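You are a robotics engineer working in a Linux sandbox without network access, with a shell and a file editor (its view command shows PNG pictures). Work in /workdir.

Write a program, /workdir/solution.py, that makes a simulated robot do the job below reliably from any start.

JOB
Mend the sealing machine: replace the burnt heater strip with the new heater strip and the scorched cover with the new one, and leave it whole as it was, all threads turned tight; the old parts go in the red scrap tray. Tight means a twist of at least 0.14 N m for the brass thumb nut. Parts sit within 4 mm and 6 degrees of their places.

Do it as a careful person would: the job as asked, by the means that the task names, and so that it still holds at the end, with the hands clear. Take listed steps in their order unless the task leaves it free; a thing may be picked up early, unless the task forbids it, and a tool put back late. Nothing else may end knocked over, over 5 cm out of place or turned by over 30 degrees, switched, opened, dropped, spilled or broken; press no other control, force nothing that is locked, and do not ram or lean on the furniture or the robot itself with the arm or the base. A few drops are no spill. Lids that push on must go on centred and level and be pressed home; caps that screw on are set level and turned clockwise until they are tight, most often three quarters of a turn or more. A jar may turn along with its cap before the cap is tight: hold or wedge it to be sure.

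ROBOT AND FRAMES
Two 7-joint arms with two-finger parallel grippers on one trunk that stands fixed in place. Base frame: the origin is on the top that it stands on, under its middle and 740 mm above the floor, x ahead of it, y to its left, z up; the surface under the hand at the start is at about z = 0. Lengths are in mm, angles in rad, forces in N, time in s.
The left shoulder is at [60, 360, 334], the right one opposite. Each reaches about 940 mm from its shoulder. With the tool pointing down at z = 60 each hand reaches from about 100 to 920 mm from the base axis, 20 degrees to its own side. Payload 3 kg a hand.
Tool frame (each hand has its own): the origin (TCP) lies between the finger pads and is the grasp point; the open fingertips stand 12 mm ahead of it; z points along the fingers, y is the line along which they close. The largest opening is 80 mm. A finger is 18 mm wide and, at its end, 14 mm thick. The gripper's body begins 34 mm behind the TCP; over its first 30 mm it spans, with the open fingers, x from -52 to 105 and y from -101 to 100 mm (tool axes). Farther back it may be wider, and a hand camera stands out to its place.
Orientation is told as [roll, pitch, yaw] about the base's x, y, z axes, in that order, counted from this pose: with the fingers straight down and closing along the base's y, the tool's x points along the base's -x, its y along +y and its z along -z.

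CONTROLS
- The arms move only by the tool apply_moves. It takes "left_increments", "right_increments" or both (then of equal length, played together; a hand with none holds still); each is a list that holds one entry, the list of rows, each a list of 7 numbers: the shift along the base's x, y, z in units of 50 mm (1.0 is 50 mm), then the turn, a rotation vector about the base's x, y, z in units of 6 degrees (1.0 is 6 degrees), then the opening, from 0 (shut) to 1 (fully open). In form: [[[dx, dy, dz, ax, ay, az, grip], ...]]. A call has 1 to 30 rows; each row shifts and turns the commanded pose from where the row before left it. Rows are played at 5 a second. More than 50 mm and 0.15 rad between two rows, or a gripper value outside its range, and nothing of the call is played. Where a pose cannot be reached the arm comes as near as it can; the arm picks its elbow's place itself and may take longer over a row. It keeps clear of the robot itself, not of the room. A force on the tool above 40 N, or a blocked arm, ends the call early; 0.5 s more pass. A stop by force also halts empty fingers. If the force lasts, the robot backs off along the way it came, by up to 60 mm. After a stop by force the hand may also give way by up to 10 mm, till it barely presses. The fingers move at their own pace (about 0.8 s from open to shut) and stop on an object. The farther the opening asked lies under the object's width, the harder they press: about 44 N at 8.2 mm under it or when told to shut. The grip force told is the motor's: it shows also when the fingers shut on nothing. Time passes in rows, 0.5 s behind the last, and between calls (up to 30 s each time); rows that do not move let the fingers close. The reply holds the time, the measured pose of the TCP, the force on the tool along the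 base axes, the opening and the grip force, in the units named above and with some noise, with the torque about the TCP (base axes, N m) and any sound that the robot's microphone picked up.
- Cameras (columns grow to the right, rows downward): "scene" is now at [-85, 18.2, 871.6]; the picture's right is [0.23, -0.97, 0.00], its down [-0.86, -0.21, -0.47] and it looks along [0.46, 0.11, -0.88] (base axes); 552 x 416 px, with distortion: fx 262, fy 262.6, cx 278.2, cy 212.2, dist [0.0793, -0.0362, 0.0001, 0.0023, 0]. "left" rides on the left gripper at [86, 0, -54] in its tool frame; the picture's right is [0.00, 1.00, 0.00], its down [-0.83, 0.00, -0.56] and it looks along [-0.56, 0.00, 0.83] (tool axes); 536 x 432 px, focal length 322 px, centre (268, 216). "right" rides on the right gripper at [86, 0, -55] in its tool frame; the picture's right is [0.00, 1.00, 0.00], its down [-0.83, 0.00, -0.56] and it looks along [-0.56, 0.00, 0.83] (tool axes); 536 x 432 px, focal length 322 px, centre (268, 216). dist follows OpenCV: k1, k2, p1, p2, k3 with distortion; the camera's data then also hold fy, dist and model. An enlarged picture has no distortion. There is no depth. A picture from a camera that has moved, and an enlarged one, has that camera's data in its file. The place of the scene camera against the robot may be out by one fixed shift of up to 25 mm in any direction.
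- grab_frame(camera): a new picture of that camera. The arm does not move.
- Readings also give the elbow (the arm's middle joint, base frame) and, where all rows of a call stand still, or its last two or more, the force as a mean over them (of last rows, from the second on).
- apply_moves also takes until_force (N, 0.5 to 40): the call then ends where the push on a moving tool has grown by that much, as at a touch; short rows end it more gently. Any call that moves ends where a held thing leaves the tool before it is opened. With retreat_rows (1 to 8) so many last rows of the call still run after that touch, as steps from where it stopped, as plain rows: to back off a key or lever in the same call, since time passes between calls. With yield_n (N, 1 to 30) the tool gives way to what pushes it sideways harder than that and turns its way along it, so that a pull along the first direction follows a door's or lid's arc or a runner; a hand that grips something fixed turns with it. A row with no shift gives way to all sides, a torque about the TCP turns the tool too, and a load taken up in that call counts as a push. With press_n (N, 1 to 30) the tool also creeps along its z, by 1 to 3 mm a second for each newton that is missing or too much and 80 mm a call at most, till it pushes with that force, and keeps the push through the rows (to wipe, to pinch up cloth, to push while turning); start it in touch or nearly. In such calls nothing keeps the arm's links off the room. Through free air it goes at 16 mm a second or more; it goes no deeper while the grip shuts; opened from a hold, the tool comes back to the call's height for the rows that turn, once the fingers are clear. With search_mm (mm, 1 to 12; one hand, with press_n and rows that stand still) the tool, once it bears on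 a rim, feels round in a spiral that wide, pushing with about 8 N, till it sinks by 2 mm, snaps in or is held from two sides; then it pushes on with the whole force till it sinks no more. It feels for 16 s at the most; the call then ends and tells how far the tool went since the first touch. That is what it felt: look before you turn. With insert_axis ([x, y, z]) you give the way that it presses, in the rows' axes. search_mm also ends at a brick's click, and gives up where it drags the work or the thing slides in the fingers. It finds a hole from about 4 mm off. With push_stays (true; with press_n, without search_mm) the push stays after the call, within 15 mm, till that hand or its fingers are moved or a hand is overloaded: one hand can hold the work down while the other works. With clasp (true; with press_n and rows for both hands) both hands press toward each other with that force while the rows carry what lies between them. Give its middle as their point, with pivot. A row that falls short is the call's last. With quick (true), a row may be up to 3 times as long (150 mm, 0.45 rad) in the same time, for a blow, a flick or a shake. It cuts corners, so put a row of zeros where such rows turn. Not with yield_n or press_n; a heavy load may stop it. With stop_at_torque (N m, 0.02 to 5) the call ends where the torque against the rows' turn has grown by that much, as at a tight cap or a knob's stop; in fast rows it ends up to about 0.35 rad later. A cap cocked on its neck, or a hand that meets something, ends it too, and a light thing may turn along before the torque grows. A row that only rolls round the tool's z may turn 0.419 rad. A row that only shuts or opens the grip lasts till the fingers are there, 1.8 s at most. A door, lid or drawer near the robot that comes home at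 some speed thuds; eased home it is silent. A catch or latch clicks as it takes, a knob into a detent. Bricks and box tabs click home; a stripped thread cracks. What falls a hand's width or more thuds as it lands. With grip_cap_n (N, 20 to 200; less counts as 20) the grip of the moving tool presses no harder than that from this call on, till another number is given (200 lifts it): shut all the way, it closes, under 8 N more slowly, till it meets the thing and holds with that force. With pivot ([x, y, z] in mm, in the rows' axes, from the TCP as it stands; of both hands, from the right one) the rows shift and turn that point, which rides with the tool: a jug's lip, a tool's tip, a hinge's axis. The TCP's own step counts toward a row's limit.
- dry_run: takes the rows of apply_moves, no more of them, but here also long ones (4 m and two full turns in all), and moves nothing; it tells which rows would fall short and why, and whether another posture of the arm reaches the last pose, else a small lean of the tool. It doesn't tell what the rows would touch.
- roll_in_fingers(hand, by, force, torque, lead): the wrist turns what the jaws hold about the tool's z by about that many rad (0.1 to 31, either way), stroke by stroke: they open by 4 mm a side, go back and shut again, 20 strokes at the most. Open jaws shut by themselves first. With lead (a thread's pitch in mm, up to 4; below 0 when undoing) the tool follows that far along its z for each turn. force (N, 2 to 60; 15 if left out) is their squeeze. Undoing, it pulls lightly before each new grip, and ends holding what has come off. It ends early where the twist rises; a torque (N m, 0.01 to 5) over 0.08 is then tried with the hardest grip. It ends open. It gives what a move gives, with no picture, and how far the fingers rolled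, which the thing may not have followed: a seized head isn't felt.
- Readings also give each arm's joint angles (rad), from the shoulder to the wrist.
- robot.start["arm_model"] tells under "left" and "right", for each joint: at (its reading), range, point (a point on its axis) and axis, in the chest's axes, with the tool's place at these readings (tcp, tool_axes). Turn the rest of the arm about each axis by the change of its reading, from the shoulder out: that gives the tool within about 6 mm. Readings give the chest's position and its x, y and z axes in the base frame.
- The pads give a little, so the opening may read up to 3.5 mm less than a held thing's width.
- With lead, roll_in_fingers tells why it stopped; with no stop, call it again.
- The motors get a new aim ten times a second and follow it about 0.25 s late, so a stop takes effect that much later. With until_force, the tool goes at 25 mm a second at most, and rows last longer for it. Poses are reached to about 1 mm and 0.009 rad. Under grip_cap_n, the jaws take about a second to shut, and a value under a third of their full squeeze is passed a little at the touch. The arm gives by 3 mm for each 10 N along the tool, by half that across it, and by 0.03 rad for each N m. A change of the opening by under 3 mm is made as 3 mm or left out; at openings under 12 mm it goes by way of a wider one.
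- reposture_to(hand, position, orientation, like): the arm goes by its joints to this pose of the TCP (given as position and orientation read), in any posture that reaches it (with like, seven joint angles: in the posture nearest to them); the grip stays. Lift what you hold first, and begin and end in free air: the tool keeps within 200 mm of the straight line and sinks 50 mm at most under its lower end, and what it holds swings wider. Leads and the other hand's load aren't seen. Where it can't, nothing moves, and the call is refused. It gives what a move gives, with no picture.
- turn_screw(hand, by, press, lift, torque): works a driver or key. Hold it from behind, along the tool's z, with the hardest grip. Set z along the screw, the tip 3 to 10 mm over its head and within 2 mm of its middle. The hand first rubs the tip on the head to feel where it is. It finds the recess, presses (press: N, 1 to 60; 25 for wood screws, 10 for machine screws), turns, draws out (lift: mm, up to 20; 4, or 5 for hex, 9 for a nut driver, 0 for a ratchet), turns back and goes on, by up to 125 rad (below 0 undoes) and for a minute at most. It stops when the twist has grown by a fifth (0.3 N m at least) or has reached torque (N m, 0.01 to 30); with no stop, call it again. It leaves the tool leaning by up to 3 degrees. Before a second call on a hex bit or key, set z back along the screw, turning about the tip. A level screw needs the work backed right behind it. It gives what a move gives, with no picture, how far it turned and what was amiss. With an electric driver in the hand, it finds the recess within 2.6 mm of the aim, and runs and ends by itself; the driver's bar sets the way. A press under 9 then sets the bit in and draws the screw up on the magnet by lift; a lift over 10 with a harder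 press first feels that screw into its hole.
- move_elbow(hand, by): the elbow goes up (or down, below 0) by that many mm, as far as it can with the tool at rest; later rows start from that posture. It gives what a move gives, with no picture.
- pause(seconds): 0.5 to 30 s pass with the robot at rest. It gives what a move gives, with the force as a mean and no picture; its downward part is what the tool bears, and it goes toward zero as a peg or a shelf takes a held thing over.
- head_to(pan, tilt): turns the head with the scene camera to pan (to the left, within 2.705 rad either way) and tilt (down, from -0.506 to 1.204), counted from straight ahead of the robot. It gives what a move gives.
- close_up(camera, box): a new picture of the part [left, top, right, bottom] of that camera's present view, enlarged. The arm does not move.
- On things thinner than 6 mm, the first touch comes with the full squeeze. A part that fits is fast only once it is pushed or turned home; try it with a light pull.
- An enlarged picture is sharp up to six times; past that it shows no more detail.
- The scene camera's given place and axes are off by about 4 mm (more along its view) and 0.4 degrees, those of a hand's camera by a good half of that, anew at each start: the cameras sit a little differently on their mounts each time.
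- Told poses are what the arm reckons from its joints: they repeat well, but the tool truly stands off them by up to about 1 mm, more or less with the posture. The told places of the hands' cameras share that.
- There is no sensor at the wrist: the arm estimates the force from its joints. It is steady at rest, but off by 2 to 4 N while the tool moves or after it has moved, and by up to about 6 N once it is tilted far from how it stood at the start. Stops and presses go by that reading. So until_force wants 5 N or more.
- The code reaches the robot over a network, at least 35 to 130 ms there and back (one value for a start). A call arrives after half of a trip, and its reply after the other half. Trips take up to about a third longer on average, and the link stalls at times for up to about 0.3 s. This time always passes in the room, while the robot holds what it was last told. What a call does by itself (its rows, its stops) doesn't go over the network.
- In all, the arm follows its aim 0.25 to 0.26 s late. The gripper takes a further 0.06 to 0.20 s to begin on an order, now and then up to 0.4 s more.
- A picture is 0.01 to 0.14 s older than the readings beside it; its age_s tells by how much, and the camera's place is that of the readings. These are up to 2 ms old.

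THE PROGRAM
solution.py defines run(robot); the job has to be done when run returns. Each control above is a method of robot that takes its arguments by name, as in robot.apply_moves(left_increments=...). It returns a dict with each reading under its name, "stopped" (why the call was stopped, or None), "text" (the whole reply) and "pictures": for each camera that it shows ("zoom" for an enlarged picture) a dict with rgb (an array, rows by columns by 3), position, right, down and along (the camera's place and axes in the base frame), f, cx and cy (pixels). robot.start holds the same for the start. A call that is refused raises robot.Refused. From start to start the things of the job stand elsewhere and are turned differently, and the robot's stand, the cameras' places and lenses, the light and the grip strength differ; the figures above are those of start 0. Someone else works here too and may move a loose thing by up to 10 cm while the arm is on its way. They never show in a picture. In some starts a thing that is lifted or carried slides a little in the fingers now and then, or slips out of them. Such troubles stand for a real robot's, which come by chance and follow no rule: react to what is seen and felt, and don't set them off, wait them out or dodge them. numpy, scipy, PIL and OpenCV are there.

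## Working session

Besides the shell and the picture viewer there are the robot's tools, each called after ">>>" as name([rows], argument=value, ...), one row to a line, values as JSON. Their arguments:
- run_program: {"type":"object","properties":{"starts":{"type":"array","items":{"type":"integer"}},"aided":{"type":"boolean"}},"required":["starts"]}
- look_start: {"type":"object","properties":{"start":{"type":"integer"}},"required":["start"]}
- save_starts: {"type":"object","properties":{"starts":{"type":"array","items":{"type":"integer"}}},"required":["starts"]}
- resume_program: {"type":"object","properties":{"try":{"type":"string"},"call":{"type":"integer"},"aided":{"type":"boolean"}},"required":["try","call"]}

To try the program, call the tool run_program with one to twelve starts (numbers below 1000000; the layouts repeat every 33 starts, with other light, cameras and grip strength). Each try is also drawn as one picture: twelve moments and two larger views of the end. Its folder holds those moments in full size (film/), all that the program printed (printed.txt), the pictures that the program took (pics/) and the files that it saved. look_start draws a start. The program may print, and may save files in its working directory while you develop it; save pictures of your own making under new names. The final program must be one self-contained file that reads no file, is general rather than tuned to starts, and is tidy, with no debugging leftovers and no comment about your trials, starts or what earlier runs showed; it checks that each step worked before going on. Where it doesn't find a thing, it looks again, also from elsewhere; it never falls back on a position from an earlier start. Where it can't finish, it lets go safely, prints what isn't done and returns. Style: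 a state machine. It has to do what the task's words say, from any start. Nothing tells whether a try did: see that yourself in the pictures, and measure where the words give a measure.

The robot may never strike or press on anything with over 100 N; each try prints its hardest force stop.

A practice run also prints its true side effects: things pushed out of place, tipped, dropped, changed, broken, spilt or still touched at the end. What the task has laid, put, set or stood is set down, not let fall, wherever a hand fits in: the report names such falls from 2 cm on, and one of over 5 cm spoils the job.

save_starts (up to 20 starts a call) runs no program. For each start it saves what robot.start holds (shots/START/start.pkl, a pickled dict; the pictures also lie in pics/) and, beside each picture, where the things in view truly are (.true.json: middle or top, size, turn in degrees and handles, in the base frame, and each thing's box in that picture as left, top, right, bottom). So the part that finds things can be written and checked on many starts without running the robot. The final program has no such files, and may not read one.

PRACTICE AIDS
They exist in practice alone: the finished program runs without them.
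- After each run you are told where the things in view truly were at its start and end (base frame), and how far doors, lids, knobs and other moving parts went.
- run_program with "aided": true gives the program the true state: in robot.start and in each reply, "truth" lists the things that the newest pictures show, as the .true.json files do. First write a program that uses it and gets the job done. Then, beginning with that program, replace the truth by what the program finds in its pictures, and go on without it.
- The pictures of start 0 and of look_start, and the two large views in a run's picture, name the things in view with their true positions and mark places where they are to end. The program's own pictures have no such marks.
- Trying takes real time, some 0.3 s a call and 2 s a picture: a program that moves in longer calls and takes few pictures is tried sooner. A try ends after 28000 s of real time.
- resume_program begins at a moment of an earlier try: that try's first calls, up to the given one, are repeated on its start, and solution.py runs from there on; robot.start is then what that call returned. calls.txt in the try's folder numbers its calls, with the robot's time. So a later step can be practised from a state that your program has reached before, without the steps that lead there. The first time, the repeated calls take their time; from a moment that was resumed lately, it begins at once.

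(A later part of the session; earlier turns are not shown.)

>>> run_program(starts=[5012,5013,5014,5015,5016,5017,5018,5019,5020,5021,5022,5023])

```text
start 5012: the program ran to its end; ended at 970 s after 506 calls; force stops 0; side effects: none; picture: runs/055_start5012/film.png
truly, at the start (base frame, mm): bar sealer middle [270.0, 158.0, 44.0], turned -90.0 degrees; new heater strip middle [344.0, 442.0, 21.0], turned 8.0 degrees; new cover middle [337.0, 518.0, 15.0], turned -175.0 degrees; clip frame middle [245.0, 158.0, 66.0], turned -90.0 degrees; brass thumb nut middle [245.0, 286.0, 74.0], turned -90.0 degrees; brass thumb nut middle [245.0, 30.0, 74.0], turned -90.0 degrees; burnt heater strip middle [245.0, 158.0, 65.0], turned -90.0 degrees; scorched cover middle [245.0, 158.0, 61.0], turned -90.0 degrees; red scrap tray top [230.0, -130.0, 6.0], turned -78.0 degrees; spares tray middle [339.0, 478.0, 9.0], turned -82.0 degrees; sealer leaflet middle [560.0, 158.0, 133.0], turned -90.0 degrees; bar sealer arm middle [367.0, 158.0, 122.0], turned to 135.0 degrees (shut 0.0, open 135.0)
truly, at the end (base frame, mm): bar sealer middle [269.0, 158.0, 44.0], turned -90.0 degrees; new heater strip middle [245.0, 158.0, 64.0], turned -90.0 degrees; new cover middle [245.0, 159.0, 61.0], turned 90.0 degrees; clip frame middle [244.0, 158.0, 66.0], turned -90.0 degrees; brass thumb nut middle [244.0, 286.0, 74.0], turned 124.0 degrees; brass thumb nut middle [245.0, 30.0, 74.0], turned 92.0 degrees; burnt heater strip middle [237.0, -161.0, 9.0], turned -168.0 degrees; scorched cover middle [227.0, -105.0, 15.0], turned -168.0 degrees; red scrap tray top [230.0, -130.0, 6.0], turned -78.0 degrees; red scrap tray middle [230.0, -130.0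, 12.0], turned -78.0 degrees; bar sealer arm middle [366.0, 158.0, 122.0], turned to 135.0 degrees (shut 0.0, open 135.0); sealer leaflet middle [560.0, 158.0, 133.0], turned -90.0 degrees
truly, parts that move: bar sealer arm turns from 0 (shut) to 135 (open) degrees: 135 at the start, 135 to 135 on the way, 135 at the end
The sealer is mended.

start 5013: the program ran to its end; ended at 1048 s after 545 calls; force stops 0; side effects: none; picture: runs/055_start5013/film.png
truly, at the start (base frame, mm): bar sealer middle [229.0, 156.0, 44.0], turned -89.0 degrees; new heater strip middle [272.0, 458.0, 21.0], turned 5.0 degrees; new cover middle [267.0, 520.0, 15.0], turned 5.0 degrees; clip frame middle [204.0, 156.0, 66.0], turned -89.0 degrees; brass thumb nut middle [201.0, 284.0, 74.0], turned -89.0 degrees; brass thumb nut middle [207.0, 28.0, 74.0], turned -89.0 degrees; burnt heater strip middle [204.0, 156.0, 65.0], turned -89.0 degrees; scorched cover middle [204.0, 156.0, 61.0], turned -89.0 degrees; red scrap tray top [203.0, -136.0, 6.0], turned -95.0 degrees; spares tray middle [269.0, 494.0, 9.0], turned -85.0 degrees; sealer leaflet middle [487.0, 155.0, 133.0], turned -92.0 degrees; bar sealer arm middle [326.0, 159.0, 122.0], turned to 135.0 degrees (shut 0.0, open 135.0)
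truly, at the end (base frame, mm): bar sealer middle [228.0, 156.0, 44.0], turned -89.0 degrees; new heater strip middle [203.0, 155.0, 64.0], turned -89.0 degrees; new cover middle [202.0, 155.0, 61.0], turned -89.0 degrees; clip frame middle [203.0, 155.0, 66.0], turned -89.0 degrees; brass thumb nut middle [200.0, 283.0, 74.0], turned -93.0 degrees; brass thumb nut middle [205.0, 27.0, 74.0], turned 52.0 degrees; burnt heater strip middle [207.0, -153.0, 9.0], turned 174.0 degrees; scorched cover middle [204.0, -111.0, 15.0], turned 175.0 degrees; red scrap tray top [203.0, -136.0, 6.0], turned -95.0 degrees; red scrap tray middle [203.0, -136.0, 12.0], turned -95.0 degrees; sealer leaflet middle [487.0, 155.0, 133.0], turned -92.0 degrees
truly, parts that move: bar sealer arm turns from 0 (shut) to 135 (open) degrees: 135 at the start, 135 to 135 on the way, 135 at the end
The sealer is mended.

start 5014: the program ran to its end; ended at 900 s after 486 calls; force stops 0; side effects: none; picture: runs/055_start5014/film.png
truly, at the start (base frame, mm): bar sealer middle [289.0, 54.0, 44.0], turned -87.0 degrees; new heater strip middle [345.0, 359.0, 21.0], turned -3.0 degrees; new cover middle [348.0, 421.0, 15.0], turned -3.0 degrees; clip frame middle [264.0, 53.0, 66.0], turned -87.0 degrees; scorched cover middle [264.0, 53.0, 61.0], turned -87.0 degrees; red scrap tray top [321.0, -263.0, 6.0], turned -84.0 degrees; sealer leaflet middle [560.0, 58.0, 133.0], turned -90.0 degrees; spares tray middle [347.0, 395.0, 9.0], turned -93.0 degrees; bar sealer arm middle [386.0, 59.0, 122.0], turned to 135.0 degrees (shut 0.0, open 135.0)
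truly, at the end (base frame, mm): bar sealer middle [288.0, 53.0, 44.0], turned -87.0 degrees; new heater strip middle [263.0, 52.0, 64.0], turned -87.0 degrees; new cover middle [263.0, 52.0, 61.0], turned -87.0 degrees; clip frame middle [263.0, 52.0, 66.0], turned -87.0 degrees; brass thumb nut middle [257.0, 180.0, 74.0], turned -150.0 degrees; brass thumb nut middle [270.0, -76.0, 74.0], turned -36.0 degrees; burnt heater strip middle [322.0, -294.0, 9.0], turned -174.0 degrees; scorched cover middle [315.0, -237.0, 15.0], turned -174.0 degrees; red scrap tray top [321.0, -263.0, 6.0], turned -84.0 degrees; red scrap tray middle [321.0, -263.0, 12.0], turned -84.0 degrees; bar sealer arm middle [385.0, 58.0, 122.0], turned to 135.0 degrees (shut 0.0, open 135.0); sealer leaflet middle [560.0, 58.0, 133.0], turned -90.0 degrees
truly, parts that move: bar sealer arm turns from 0 (shut) to 135 (open) degrees: 135 at the start, 135 to 135 on the way, 135 at the end
The sealer is mended.

start 5015: the program ran to its end; ended at 907 s after 491 calls; force stops 1, the hardest at 40 N; side effects: none; picture: runs/055_start5015/film.png
truly, at the start (base frame, mm): bar sealer middle [220.0, 58.0, 44.0], turned -90.0 degrees; new heater strip middle [284.0, 360.0, 21.0], turned 2.0 degrees; new cover middle [282.0, 422.0, 15.0], turned 2.0 degrees; clip frame middle [195.0, 58.0, 66.0], turned -90.0 degrees; brass thumb nut middle [195.0, 186.0, 74.0], turned -90.0 degrees; brass thumb nut middle [195.0, -70.0, 74.0], turned -90.0 degrees; burnt heater strip middle [195.0, 58.0, 65.0], turned -90.0 degrees; scorched cover middle [195.0, 58.0, 61.0], turned -90.0 degrees; red scrap tray top [299.0, -262.0, 6.0], turned -85.0 degrees; sealer leaflet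 middle [529.0, 58.0, 133.0], turned -89.0 degrees; bar sealer arm middle [317.0, 58.0, 122.0], turned to 135.0 degrees (shut 0.0, open 135.0); spares tray middle [283.0, 396.0, 9.0], turned -88.0 degrees
truly, at the end (base frame, mm): bar sealer middle [219.0, 58.0, 44.0], turned -90.0 degrees; new heater strip middle [194.0, 58.0, 64.0], turned -90.0 degrees; new cover middle [193.0, 57.0, 61.0], turned -90.0 degrees; clip frame middle [194.0, 58.0, 66.0], turned -90.0 degrees; brass thumb nut middle [194.0, 186.0, 74.0], turned -163.0 degrees; brass thumb nut middle [194.0, -70.0, 74.0], turned -129.0 degrees; burnt heater strip middle [304.0, -292.0, 9.0], turned -175.0 degrees; scorched cover middle [300.0, -236.0, 15.0], turned -175.0 degrees; red scrap tray top [299.0, -262.0, 6.0], turned -85.0 degrees; red scrap tray middle [299.0, -262.0, 12.0], turned -85.0 degrees; bar sealer arm middle [316.0, 58.0, 122.0], turned to 135.0 degrees (shut 0.0, open 135.0); sealer leaflet middle [529.0, 58.0, 133.0], turned -89.0 degrees
truly, parts that move: bar sealer arm turns from 0 (shut) to 135 (open) degrees: 135 at the start, 135 to 135 on the way, 135 at the end
The sealer is mended.

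start 5016: the program ran to its end; ended at 923 s after 506 calls; force stops 0; side effects: none; picture: runs/055_start5016/film.png
truly, at the start (base frame, mm): bar sealer middle [286.0, 144.0, 44.0], turned -86.0 degrees; new heater strip middle [255.0, 449.0, 21.0], turned -3.0 degrees; new cover middle [258.0, 510.0, 15.0], turned -3.0 degrees; clip frame middle [261.0, 142.0, 66.0], turned -86.0 degrees; brass thumb nut middle [253.0, 270.0, 74.0], turned -86.0 degrees; brass thumb nut middle [268.0, 14.0, 74.0], turned -86.0 degrees; burnt heater strip middle [261.0, 142.0, 65.0], turned -86.0 degrees; scorched cover middle [261.0, 142.0, 61.0], turned -86.0 degrees; red scrap tray top [281.0, -158.0, 6.0], turned -92.0 degrees; sealer leaflet middle [543.0, 155.0, 133.0], turned -87.0 degrees; bar sealer arm middle [382.0, 150.0, 122.0], turned to 135.0 degrees (shut 0.0, open 135.0); spares tray middle [256.0, 484.0, 9.0], turned -93.0 degrees
truly, at the end (base frame, mm): bar sealer middle [285.0, 143.0, 44.0], turned -86.0 degrees; new heater strip middle [260.0, 141.0, 64.0], turned -86.0 degrees; new cover middle [261.0, 141.0, 61.0], turned -87.0 degrees; clip frame middle [260.0, 142.0, 66.0], turned -86.0 degrees; brass thumb nut middle [252.0, 269.0, 74.0], turned -7.0 degrees; brass thumb nut middle [268.0, 14.0, 74.0], turned -85.0 degrees; burnt heater strip middle [280.0, -191.0, 9.0], turned 178.0 degrees; scorched cover middle [283.0, -131.0, 15.0], turned 178.0 degrees; red scrap tray top [281.0, -158.0, 6.0], turned -92.0 degrees; red scrap tray middle [281.0, -158.0, 12.0], turned -92.0 degrees; bar sealer arm middle [382.0, 149.0, 122.0], turned to 135.0 degrees (shut 0.0, open 135.0); sealer leaflet middle [543.0, 155.0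, 133.0], turned -87.0 degrees
truly, parts that move: bar sealer arm turns from 0 (shut) to 135 (open) degrees: 135 at the start, 135 to 135 on the way, 135 at the end
The sealer is mended.

start 5017: the program ran to its end; ended at 940 s after 484 calls; force stops 0; side effects: none; picture: runs/055_start5017/film.png
truly, at the start (base frame, mm): bar sealer middle [286.0, 125.0, 44.0], turned -90.0 degrees; new heater strip middle [331.0, 453.0, 21.0], turned 5.0 degrees; new cover middle [325.0, 515.0, 15.0], turned 5.0 degrees; clip frame middle [261.0, 125.0, 66.0], turned -90.0 degrees; brass thumb nut middle [262.0, 253.0, 74.0], turned -90.0 degrees; brass thumb nut middle [260.0, -3.0, 74.0], turned -90.0 degrees; burnt heater strip middle [261.0, 125.0, 65.0], turned -90.0 degrees; scorched cover middle [261.0, 125.0, 61.0], turned -90.0 degrees; red scrap tray top [294.0, -122.0, 6.0], turned -90.0 degrees; sealer leaflet middle [572.0, 156.0, 133.0], turned -90.0 degrees; bar sealer arm middle [383.0, 124.0, 122.0], turned to 135.0 degrees (shut 0.0, open 135.0); spares tray middle [327.0, 489.0, 9.0], turned -85.0 degrees; red scrap tray middle [294.0, -122.0, 12.0], turned -90.0 degrees
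truly, at the end (base frame, mm): bar sealer middle [285.0, 124.0, 44.0], turned -91.0 degrees; new heater strip middle [260.0, 125.0, 64.0], turned -91.0 degrees; new cover middle [260.0, 124.0, 61.0], turned -91.0 degrees; clip frame middle [260.0, 124.0, 66.0], turned -91.0 degrees; brass thumb nut middle [261.0, 252.0, 74.0], turned 43.0 degrees; brass thumb nut middle [258.0, -4.0, 74.0], turned -129.0 degrees; burnt heater strip middle [295.0, -152.0, 9.0], turned 179.0 degrees; scorched cover middle [351.0, -97.0, 15.0], turned 179.0 degrees; red scrap tray top [294.0, -122.0, 6.0], turned -90.0 degrees; red scrap tray middle [294.0, -122.0, 12.0], turned -90.0 degrees; bar sealer arm middle [382.0, 123.0, 122.0], turned to 135.0 degrees (shut 0.0, open 135.0); sealer leaflet middle [572.0, 156.0, 133.0], turned -90.0 degrees
truly, parts that move: bar sealer arm turns from 0 (shut) to 135 (open) degrees: 135 at the start, 135 to 135 on the way, 135 at the end
The sealer is mended.

start 5018: the program ran to its end; ended at 919 s after 478 calls; force stops 0; side effects: none; picture: runs/055_start5018/film.png
truly, at the start (base frame, mm): bar sealer middle [289.0, 153.0, 44.0], turned -85.0 degrees; new heater strip middle [307.0, 454.0, 21.0], turned -6.0 degrees; new cover middle [314.0, 516.0, 15.0], turned -6.0 degrees; clip frame middle [264.0, 150.0, 66.0], turned -85.0 degrees; brass thumb nut middle [252.0, 278.0, 74.0], turned -85.0 degrees; brass thumb nut middle [276.0, 23.0, 74.0], turned -85.0 degrees; burnt heater strip middle [264.0, 150.0, 65.0], turned -85.0 degrees; scorched cover middle [264.0, 150.0, 61.0], turned -85.0 degrees; red scrap tray top [255.0, -157.0, 6.0], turned -100.0 degrees; sealer leaflet middle [560.0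, 158.0, 133.0], turned -90.0 degrees; bar sealer arm middle [386.0, 161.0, 122.0], turned to 135.0 degrees (shut 0.0, open 135.0); spares tray middle [311.0, 490.0, 9.0], turned -96.0 degrees
truly, at the end (base frame, mm): bar sealer middle [288.0, 153.0, 44.0], turned -84.0 degrees; new heater strip middle [263.0, 152.0, 64.0], turned -84.0 degrees; new cover middle [263.0, 151.0, 61.0], turned -85.0 degrees; clip frame middle [263.0, 151.0, 66.0], turned -84.0 degrees; brass thumb nut middle [250.0, 278.0, 74.0], turned 40.0 degrees; brass thumb nut middle [275.0, 24.0, 74.0], turned -127.0 degrees; burnt heater strip middle [250.0, -188.0, 9.0], turned 170.0 degrees; scorched cover middle [260.0, -133.0, 15.0], turned 171.0 degrees; red scrap tray top [255.0, -157.0, 6.0], turned -100.0 degrees; red scrap tray middle [255.0, -157.0, 12.0], turned -100.0 degrees; bar sealer arm middle [384.0, 163.0, 122.0], turned to 135.0 degrees (shut 0.0, open 135.0); sealer leaflet middle [560.0, 158.0, 133.0], turned -90.0 degrees
truly, parts that move: bar sealer arm turns from 0 (shut) to 135 (open) degrees: 135 at the start, 135 to 135 on the way, 135 at the end
The sealer is mended.

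start 5019: the program ran to its end; ended at 1060 s after 576 calls; force stops 0; side effects: none; picture: runs/055_start5019/film.png
truly, at the start (base frame, mm): bar sealer middle [236.0, 151.0, 44.0], turned -87.0 degrees; new heater strip middle [295.0, 435.0, 21.0], turned -6.0 degrees; new cover middle [302.0, 496.0, 15.0], turned -6.0 degrees; clip frame middle [212.0, 149.0, 66.0], turned -87.0 degrees; brass thumb nut middle [204.0, 277.0, 74.0], turned -87.0 degrees; brass thumb nut middle [219.0, 21.0, 74.0], turned -87.0 degrees; burnt heater strip middle [212.0, 149.0, 65.0], turned -87.0 degrees; scorched cover middle [212.0, 149.0, 61.0], turned -87.0 degrees; red scrap tray top [372.0, -163.0, 6.0], turned -95.0 degrees; sealer leaflet middle [519.0, 156.0, 133.0], turned -90.0 degrees; bar sealer arm middle [333.0, 156.0, 122.0], turned to 135.0 degrees (shut 0.0, open 135.0); spares tray middle [299.0, 471.0, 9.0], turned -96.0 degrees; red scrap tray middle [372.0, -163.0, 12.0], turned -95.0 degrees
truly, at the end (base frame, mm): bar sealer middle [235.0, 150.0, 44.0], turned -87.0 degrees; new heater strip middle [210.0, 149.0, 64.0], turned -87.0 degrees; new cover middle [211.0, 148.0, 61.0], turned -87.0 degrees; clip frame middle [210.0, 149.0, 66.0], turned -87.0 degrees; brass thumb nut middle [204.0, 276.0, 74.0], turned -101.0 degrees; brass thumb nut middle [217.0, 21.0, 74.0], turned 62.0 degrees; burnt heater strip middle [370.0, -193.0, 9.0], turned 175.0 degrees; scorched cover middle [376.0, -136.0, 15.0], turned 175.0 degrees; red scrap tray top [372.0, -163.0, 6.0], turned -95.0 degrees; red scrap tray middle [372.0, -163.0, 12.0], turned -95.0 degrees; sealer leaflet middle [519.0, 156.0, 133.0], turned -90.0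 degrees
truly, parts that move: bar sealer arm turns from 0 (shut) to 135 (open) degrees: 135 at the start, 135 to 135 on the way, 135 at the end
The sealer is mended.

start 5020: the program ran to its end; ended at 944 s after 497 calls; force stops 0; side effects: none; picture: runs/055_start5020/film.png
truly, at the start (base frame, mm): bar sealer middle [274.0, 157.0, 44.0], turned -90.0 degrees; new heater strip middle [331.0, 432.0, 21.0], turned 3.0 degrees; new cover middle [328.0, 494.0, 15.0], turned 3.0 degrees; clip frame middle [249.0, 157.0, 66.0], turned -90.0 degrees; brass thumb nut middle [249.0, 285.0, 74.0], turned -90.0 degrees; brass thumb nut middle [248.0, 29.0, 74.0], turned -90.0 degrees; burnt heater strip middle [249.0, 157.0, 65.0], turned -90.0 degrees; scorched cover middle [249.0, 157.0, 61.0], turned -90.0 degrees; red scrap tray top [264.0, -164.0, 6.0], turned -85.0 degrees; sealer leaflet middle [544.0, 161.0, 133.0], turned -90.0 degrees; bar sealer arm middle [371.0, 156.0, 122.0], turned to 135.0 degrees (shut 0.0, open 135.0); spares tray middle [329.0, 468.0, 9.0], turned -87.0 degrees
truly, at the end (base frame, mm): bar sealer middle [273.0, 156.0, 44.0], turned -91.0 degrees; new heater strip middle [248.0, 156.0, 64.0], turned -91.0 degrees; new cover middle [248.0, 156.0, 61.0], turned -91.0 degrees; clip frame middle [248.0, 156.0, 66.0], turned -91.0 degrees; brass thumb nut middle [250.0, 284.0, 74.0], turned 48.0 degrees; brass thumb nut middle [247.0, 28.0, 74.0], turned -41.0 degrees; burnt heater strip middle [267.0, -194.0, 9.0], turned -175.0 degrees; scorched cover middle [262.0, -138.0, 15.0], turned -175.0 degrees; red scrap tray top [264.0, -164.0, 6.0], turned -85.0 degrees; red scrap tray middle [264.0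, -164.0, 12.0], turned -85.0 degrees; bar sealer arm middle [370.0, 155.0, 122.0], turned to 135.0 degrees (shut 0.0, open 135.0); sealer leaflet middle [544.0, 161.0, 133.0], turned -90.0 degrees
truly, parts that move: bar sealer arm turns from 0 (shut) to 135 (open) degrees: 135 at the start, 135 to 135 on the way, 135 at the end
The sealer is mended.

start 5021: the program ran to its end; ended at 967 s after 511 calls; force stops 1, the hardest at 40 N; side effects: none; picture: runs/055_start5021/film.png
truly, at the start (base frame, mm): bar sealer middle [228.0, 122.0, 44.0], turned -93.0 degrees; new heater strip middle [281.0, 413.0, 21.0], turned 0.0 degrees; new cover middle [282.0, 475.0, 15.0], turned 0.0 degrees; clip frame middle [203.0, 123.0, 66.0], turned -93.0 degrees; brass thumb nut middle [210.0, 251.0, 74.0], turned -93.0 degrees; brass thumb nut middle [196.0, -5.0, 74.0], turned -93.0 degrees; burnt heater strip middle [203.0, 123.0, 65.0], turned -93.0 degrees; scorched cover middle [203.0, 123.0, 61.0], turned -93.0 degrees; red scrap tray top [225.0, -146.0, 6.0], turned -92.0 degrees; sealer leaflet middle [500.0, 152.0, 133.0], turned -90.0 degrees; bar sealer arm middle [325.0, 116.0, 122.0], turned to 135.0 degrees (shut 0.0, open 135.0); spares tray middle [281.0, 449.0, 9.0], turned -90.0 degrees
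truly, at the end (base frame, mm): bar sealer middle [226.0, 121.0, 44.0], turned -93.0 degrees; new heater strip middle [201.0, 122.0, 64.0], turned -93.0 degrees; new cover middle [202.0, 122.0, 61.0], turned -93.0 degrees; clip frame middle [201.0, 122.0, 66.0], turned -93.0 degrees; brass thumb nut middle [208.0, 250.0, 74.0], turned -146.0 degrees; brass thumb nut middle [195.0, -5.0, 74.0], turned -133.0 degrees; burnt heater strip middle [223.0, -177.0, 9.0], turned 178.0 degrees; scorched cover middle [283.0, -122.0, 15.0], turned 178.0 degrees; red scrap tray top [225.0, -146.0, 6.0], turned -92.0 degrees; red scrap tray middle [225.0, -146.0, 12.0], turned -92.0 degrees; bar sealer arm middle [323.0, 116.0, 122.0], turned to 135.0 degrees (shut 0.0, open 135.0); sealer leaflet middle [500.0, 152.0, 133.0], turned -90.0 degrees
truly, parts that move: bar sealer arm turns from 0 (shut) to 135 (open) degrees: 135 at the start, 135 to 135 on the way, 135 at the end
The sealer is mended.

start 5022: the program ran to its end; ended at 902 s after 493 calls; force stops 0; side effects: none; picture: runs/055_start5022/film.png
truly, at the start (base frame, mm): bar sealer middle [285.0, 133.0, 44.0], turned -94.0 degrees; new heater strip middle [289.0, 458.0, 21.0], turned 14.0 degrees; new cover middle [273.0, 518.0, 15.0], turned 14.0 degrees; clip frame middle [260.0, 135.0, 66.0], turned -94.0 degrees; brass thumb nut middle [269.0, 263.0, 74.0], turned -94.0 degrees; brass thumb nut middle [252.0, 7.0, 74.0], turned -94.0 degrees; burnt heater strip middle [260.0, 135.0, 65.0], turned -94.0 degrees; scorched cover middle [260.0, 135.0, 61.0], turned -94.0 degrees; red scrap tray top [283.0, -155.0, 6.0], turned -80.0 degrees; bar sealer arm middle [382.0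, 127.0, 122.0], turned to 135.0 degrees (shut 0.0, open 135.0); sealer leaflet middle [582.0, 176.0, 133.0], turned -90.0 degrees; spares tray middle [280.0, 493.0, 9.0], turned -76.0 degrees
truly, at the end (base frame, mm): bar sealer middle [285.0, 133.0, 44.0], turned -94.0 degrees; new heater strip middle [260.0, 135.0, 64.0], turned -94.0 degrees; new cover middle [260.0, 135.0, 61.0], turned -94.0 degrees; clip frame middle [260.0, 135.0, 66.0], turned -94.0 degrees; brass thumb nut middle [268.0, 263.0, 74.0], turned -108.0 degrees; brass thumb nut middle [251.0, 7.0, 74.0], turned -137.0 degrees; burnt heater strip middle [288.0, -187.0, 9.0], turned -169.0 degrees; scorched cover middle [278.0, -130.0, 15.0], turned -169.0 degrees; red scrap tray top [283.0, -155.0, 6.0], turned -80.0 degrees; red scrap tray middle [283.0, -155.0, 12.0], turned -80.0 degrees; sealer leaflet middle [582.0, 176.0, 133.0], turned -90.0 degrees; bar sealer arm middle [382.0, 127.0, 122.0], turned to 135.0 degrees (shut 0.0, open 135.0)
truly, parts that move: bar sealer arm turns from 0 (shut) to 135 (open) degrees: 135 at the start, 135 to 135 on the way, 135 at the end
The sealer is mended.

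start 5023: the program ran to its end; ended at 904 s after 490 calls; force stops 0; side effects: none; picture: runs/055_start5023/film.png
truly, at the start (base frame, mm): bar sealer middle [272.0, 152.0, 44.0], turned -91.0 degrees; new heater strip middle [361.0, 442.0, 21.0], turned -6.0 degrees; new cover middle [367.0, 504.0, 15.0], turned -6.0 degrees; clip frame middle [247.0, 152.0, 66.0], turned -91.0 degrees; brass thumb nut middle [248.0, 280.0, 74.0], turned -91.0 degrees; brass thumb nut middle [246.0, 24.0, 74.0], turned -91.0 degrees; burnt heater strip middle [247.0, 152.0, 65.0], turned -91.0 degrees; scorched cover middle [247.0, 152.0, 61.0], turned -91.0 degrees; red scrap tray top [246.0, -129.0, 6.0], turned -82.0 degrees; sealer leaflet middle [552.0, 154.0, 133.0], turned -89.0 degrees; bar sealer arm middle [369.0, 151.0, 122.0], turned to 135.0 degrees (shut 0.0, open 135.0); spares tray middle [364.0, 478.0, 9.0], turned -96.0 degrees
truly, at the end (base frame, mm): bar sealer middle [271.0, 151.0, 44.0], turned -91.0 degrees; new heater strip middle [245.0, 152.0, 64.0], turned -91.0 degrees; new cover middle [245.0, 152.0, 61.0], turned -91.0 degrees; clip frame middle [246.0, 151.0, 66.0], turned -91.0 degrees; brass thumb nut middle [248.0, 279.0, 74.0], turned 157.0 degrees; brass thumb nut middle [243.0, 23.0, 74.0], turned 79.0 degrees; burnt heater strip middle [251.0, -160.0, 9.0], turned -172.0 degrees; scorched cover middle [242.0, -103.0, 15.0], turned -172.0 degrees; red scrap tray top [246.0, -129.0, 6.0], turned -82.0 degrees; red scrap tray middle [246.0, -129.0, 12.0], turned -82.0 degrees; bar sealer arm middle [368.0, 149.0, 122.0], turned to 135.0 degrees (shut 0.0, open 135.0); sealer leaflet middle [552.0, 154.0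, 133.0], turned -89.0 degrees; spares tray middle [364.0, 478.0, 9.0], turned -96.0 degrees
truly, parts that move: bar sealer arm turns from 0 (shut) to 135 (open) degrees: 135 at the start, 135 to 135 on the way, 135 at the end
The sealer is mended.
```

View /workdir/pics/end055.png

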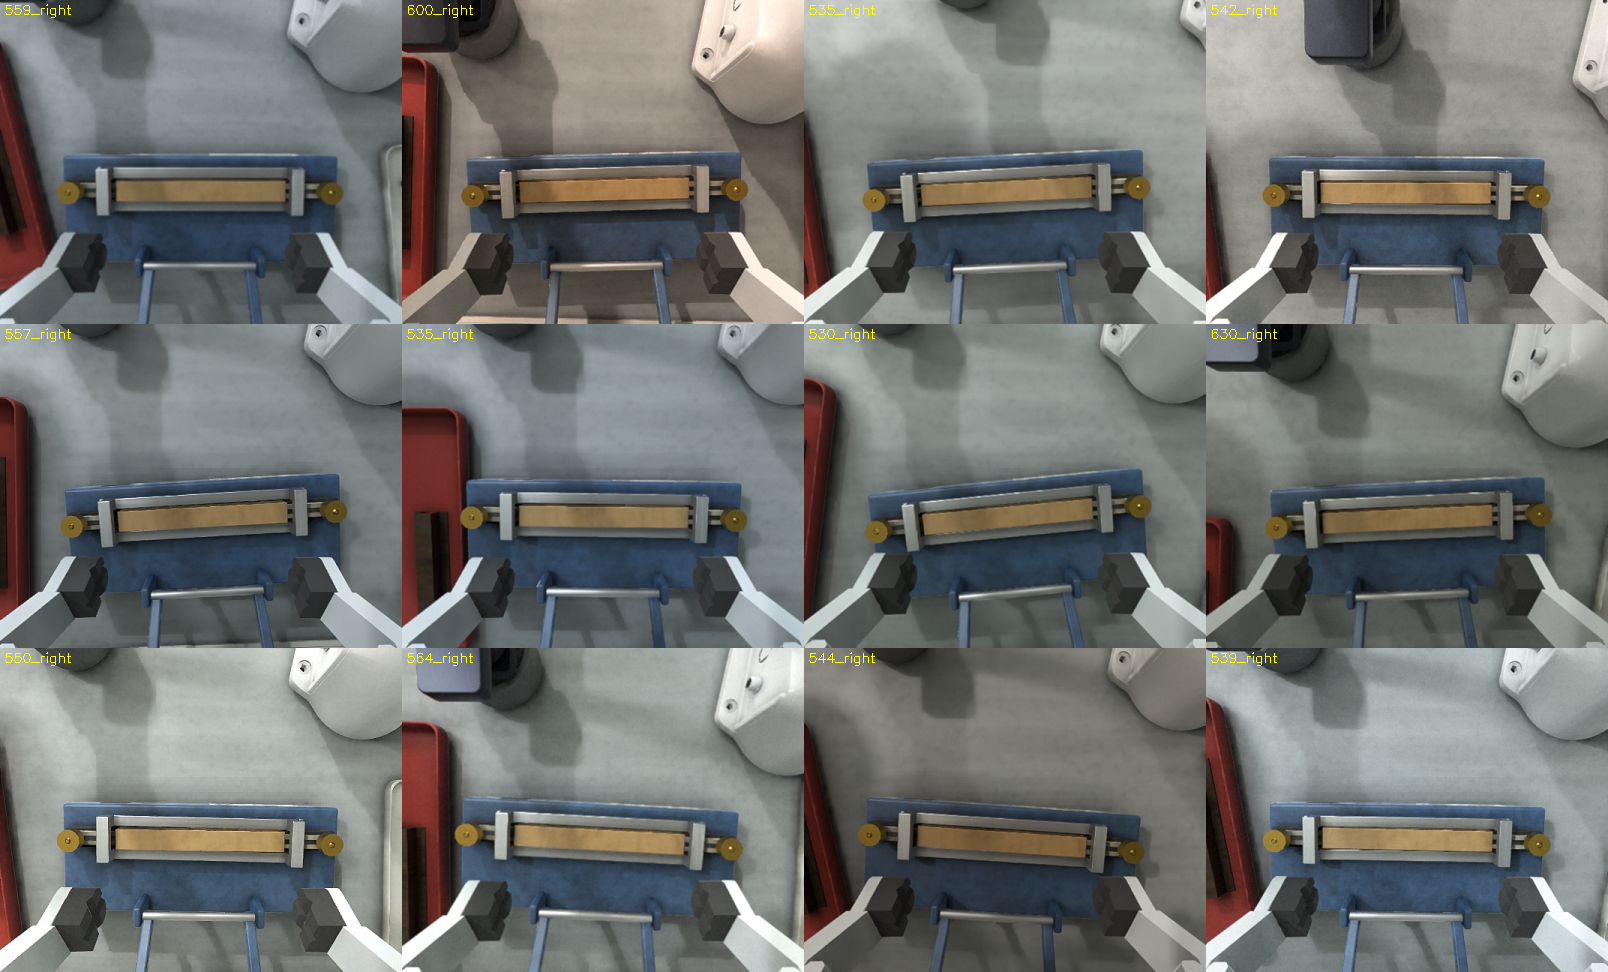

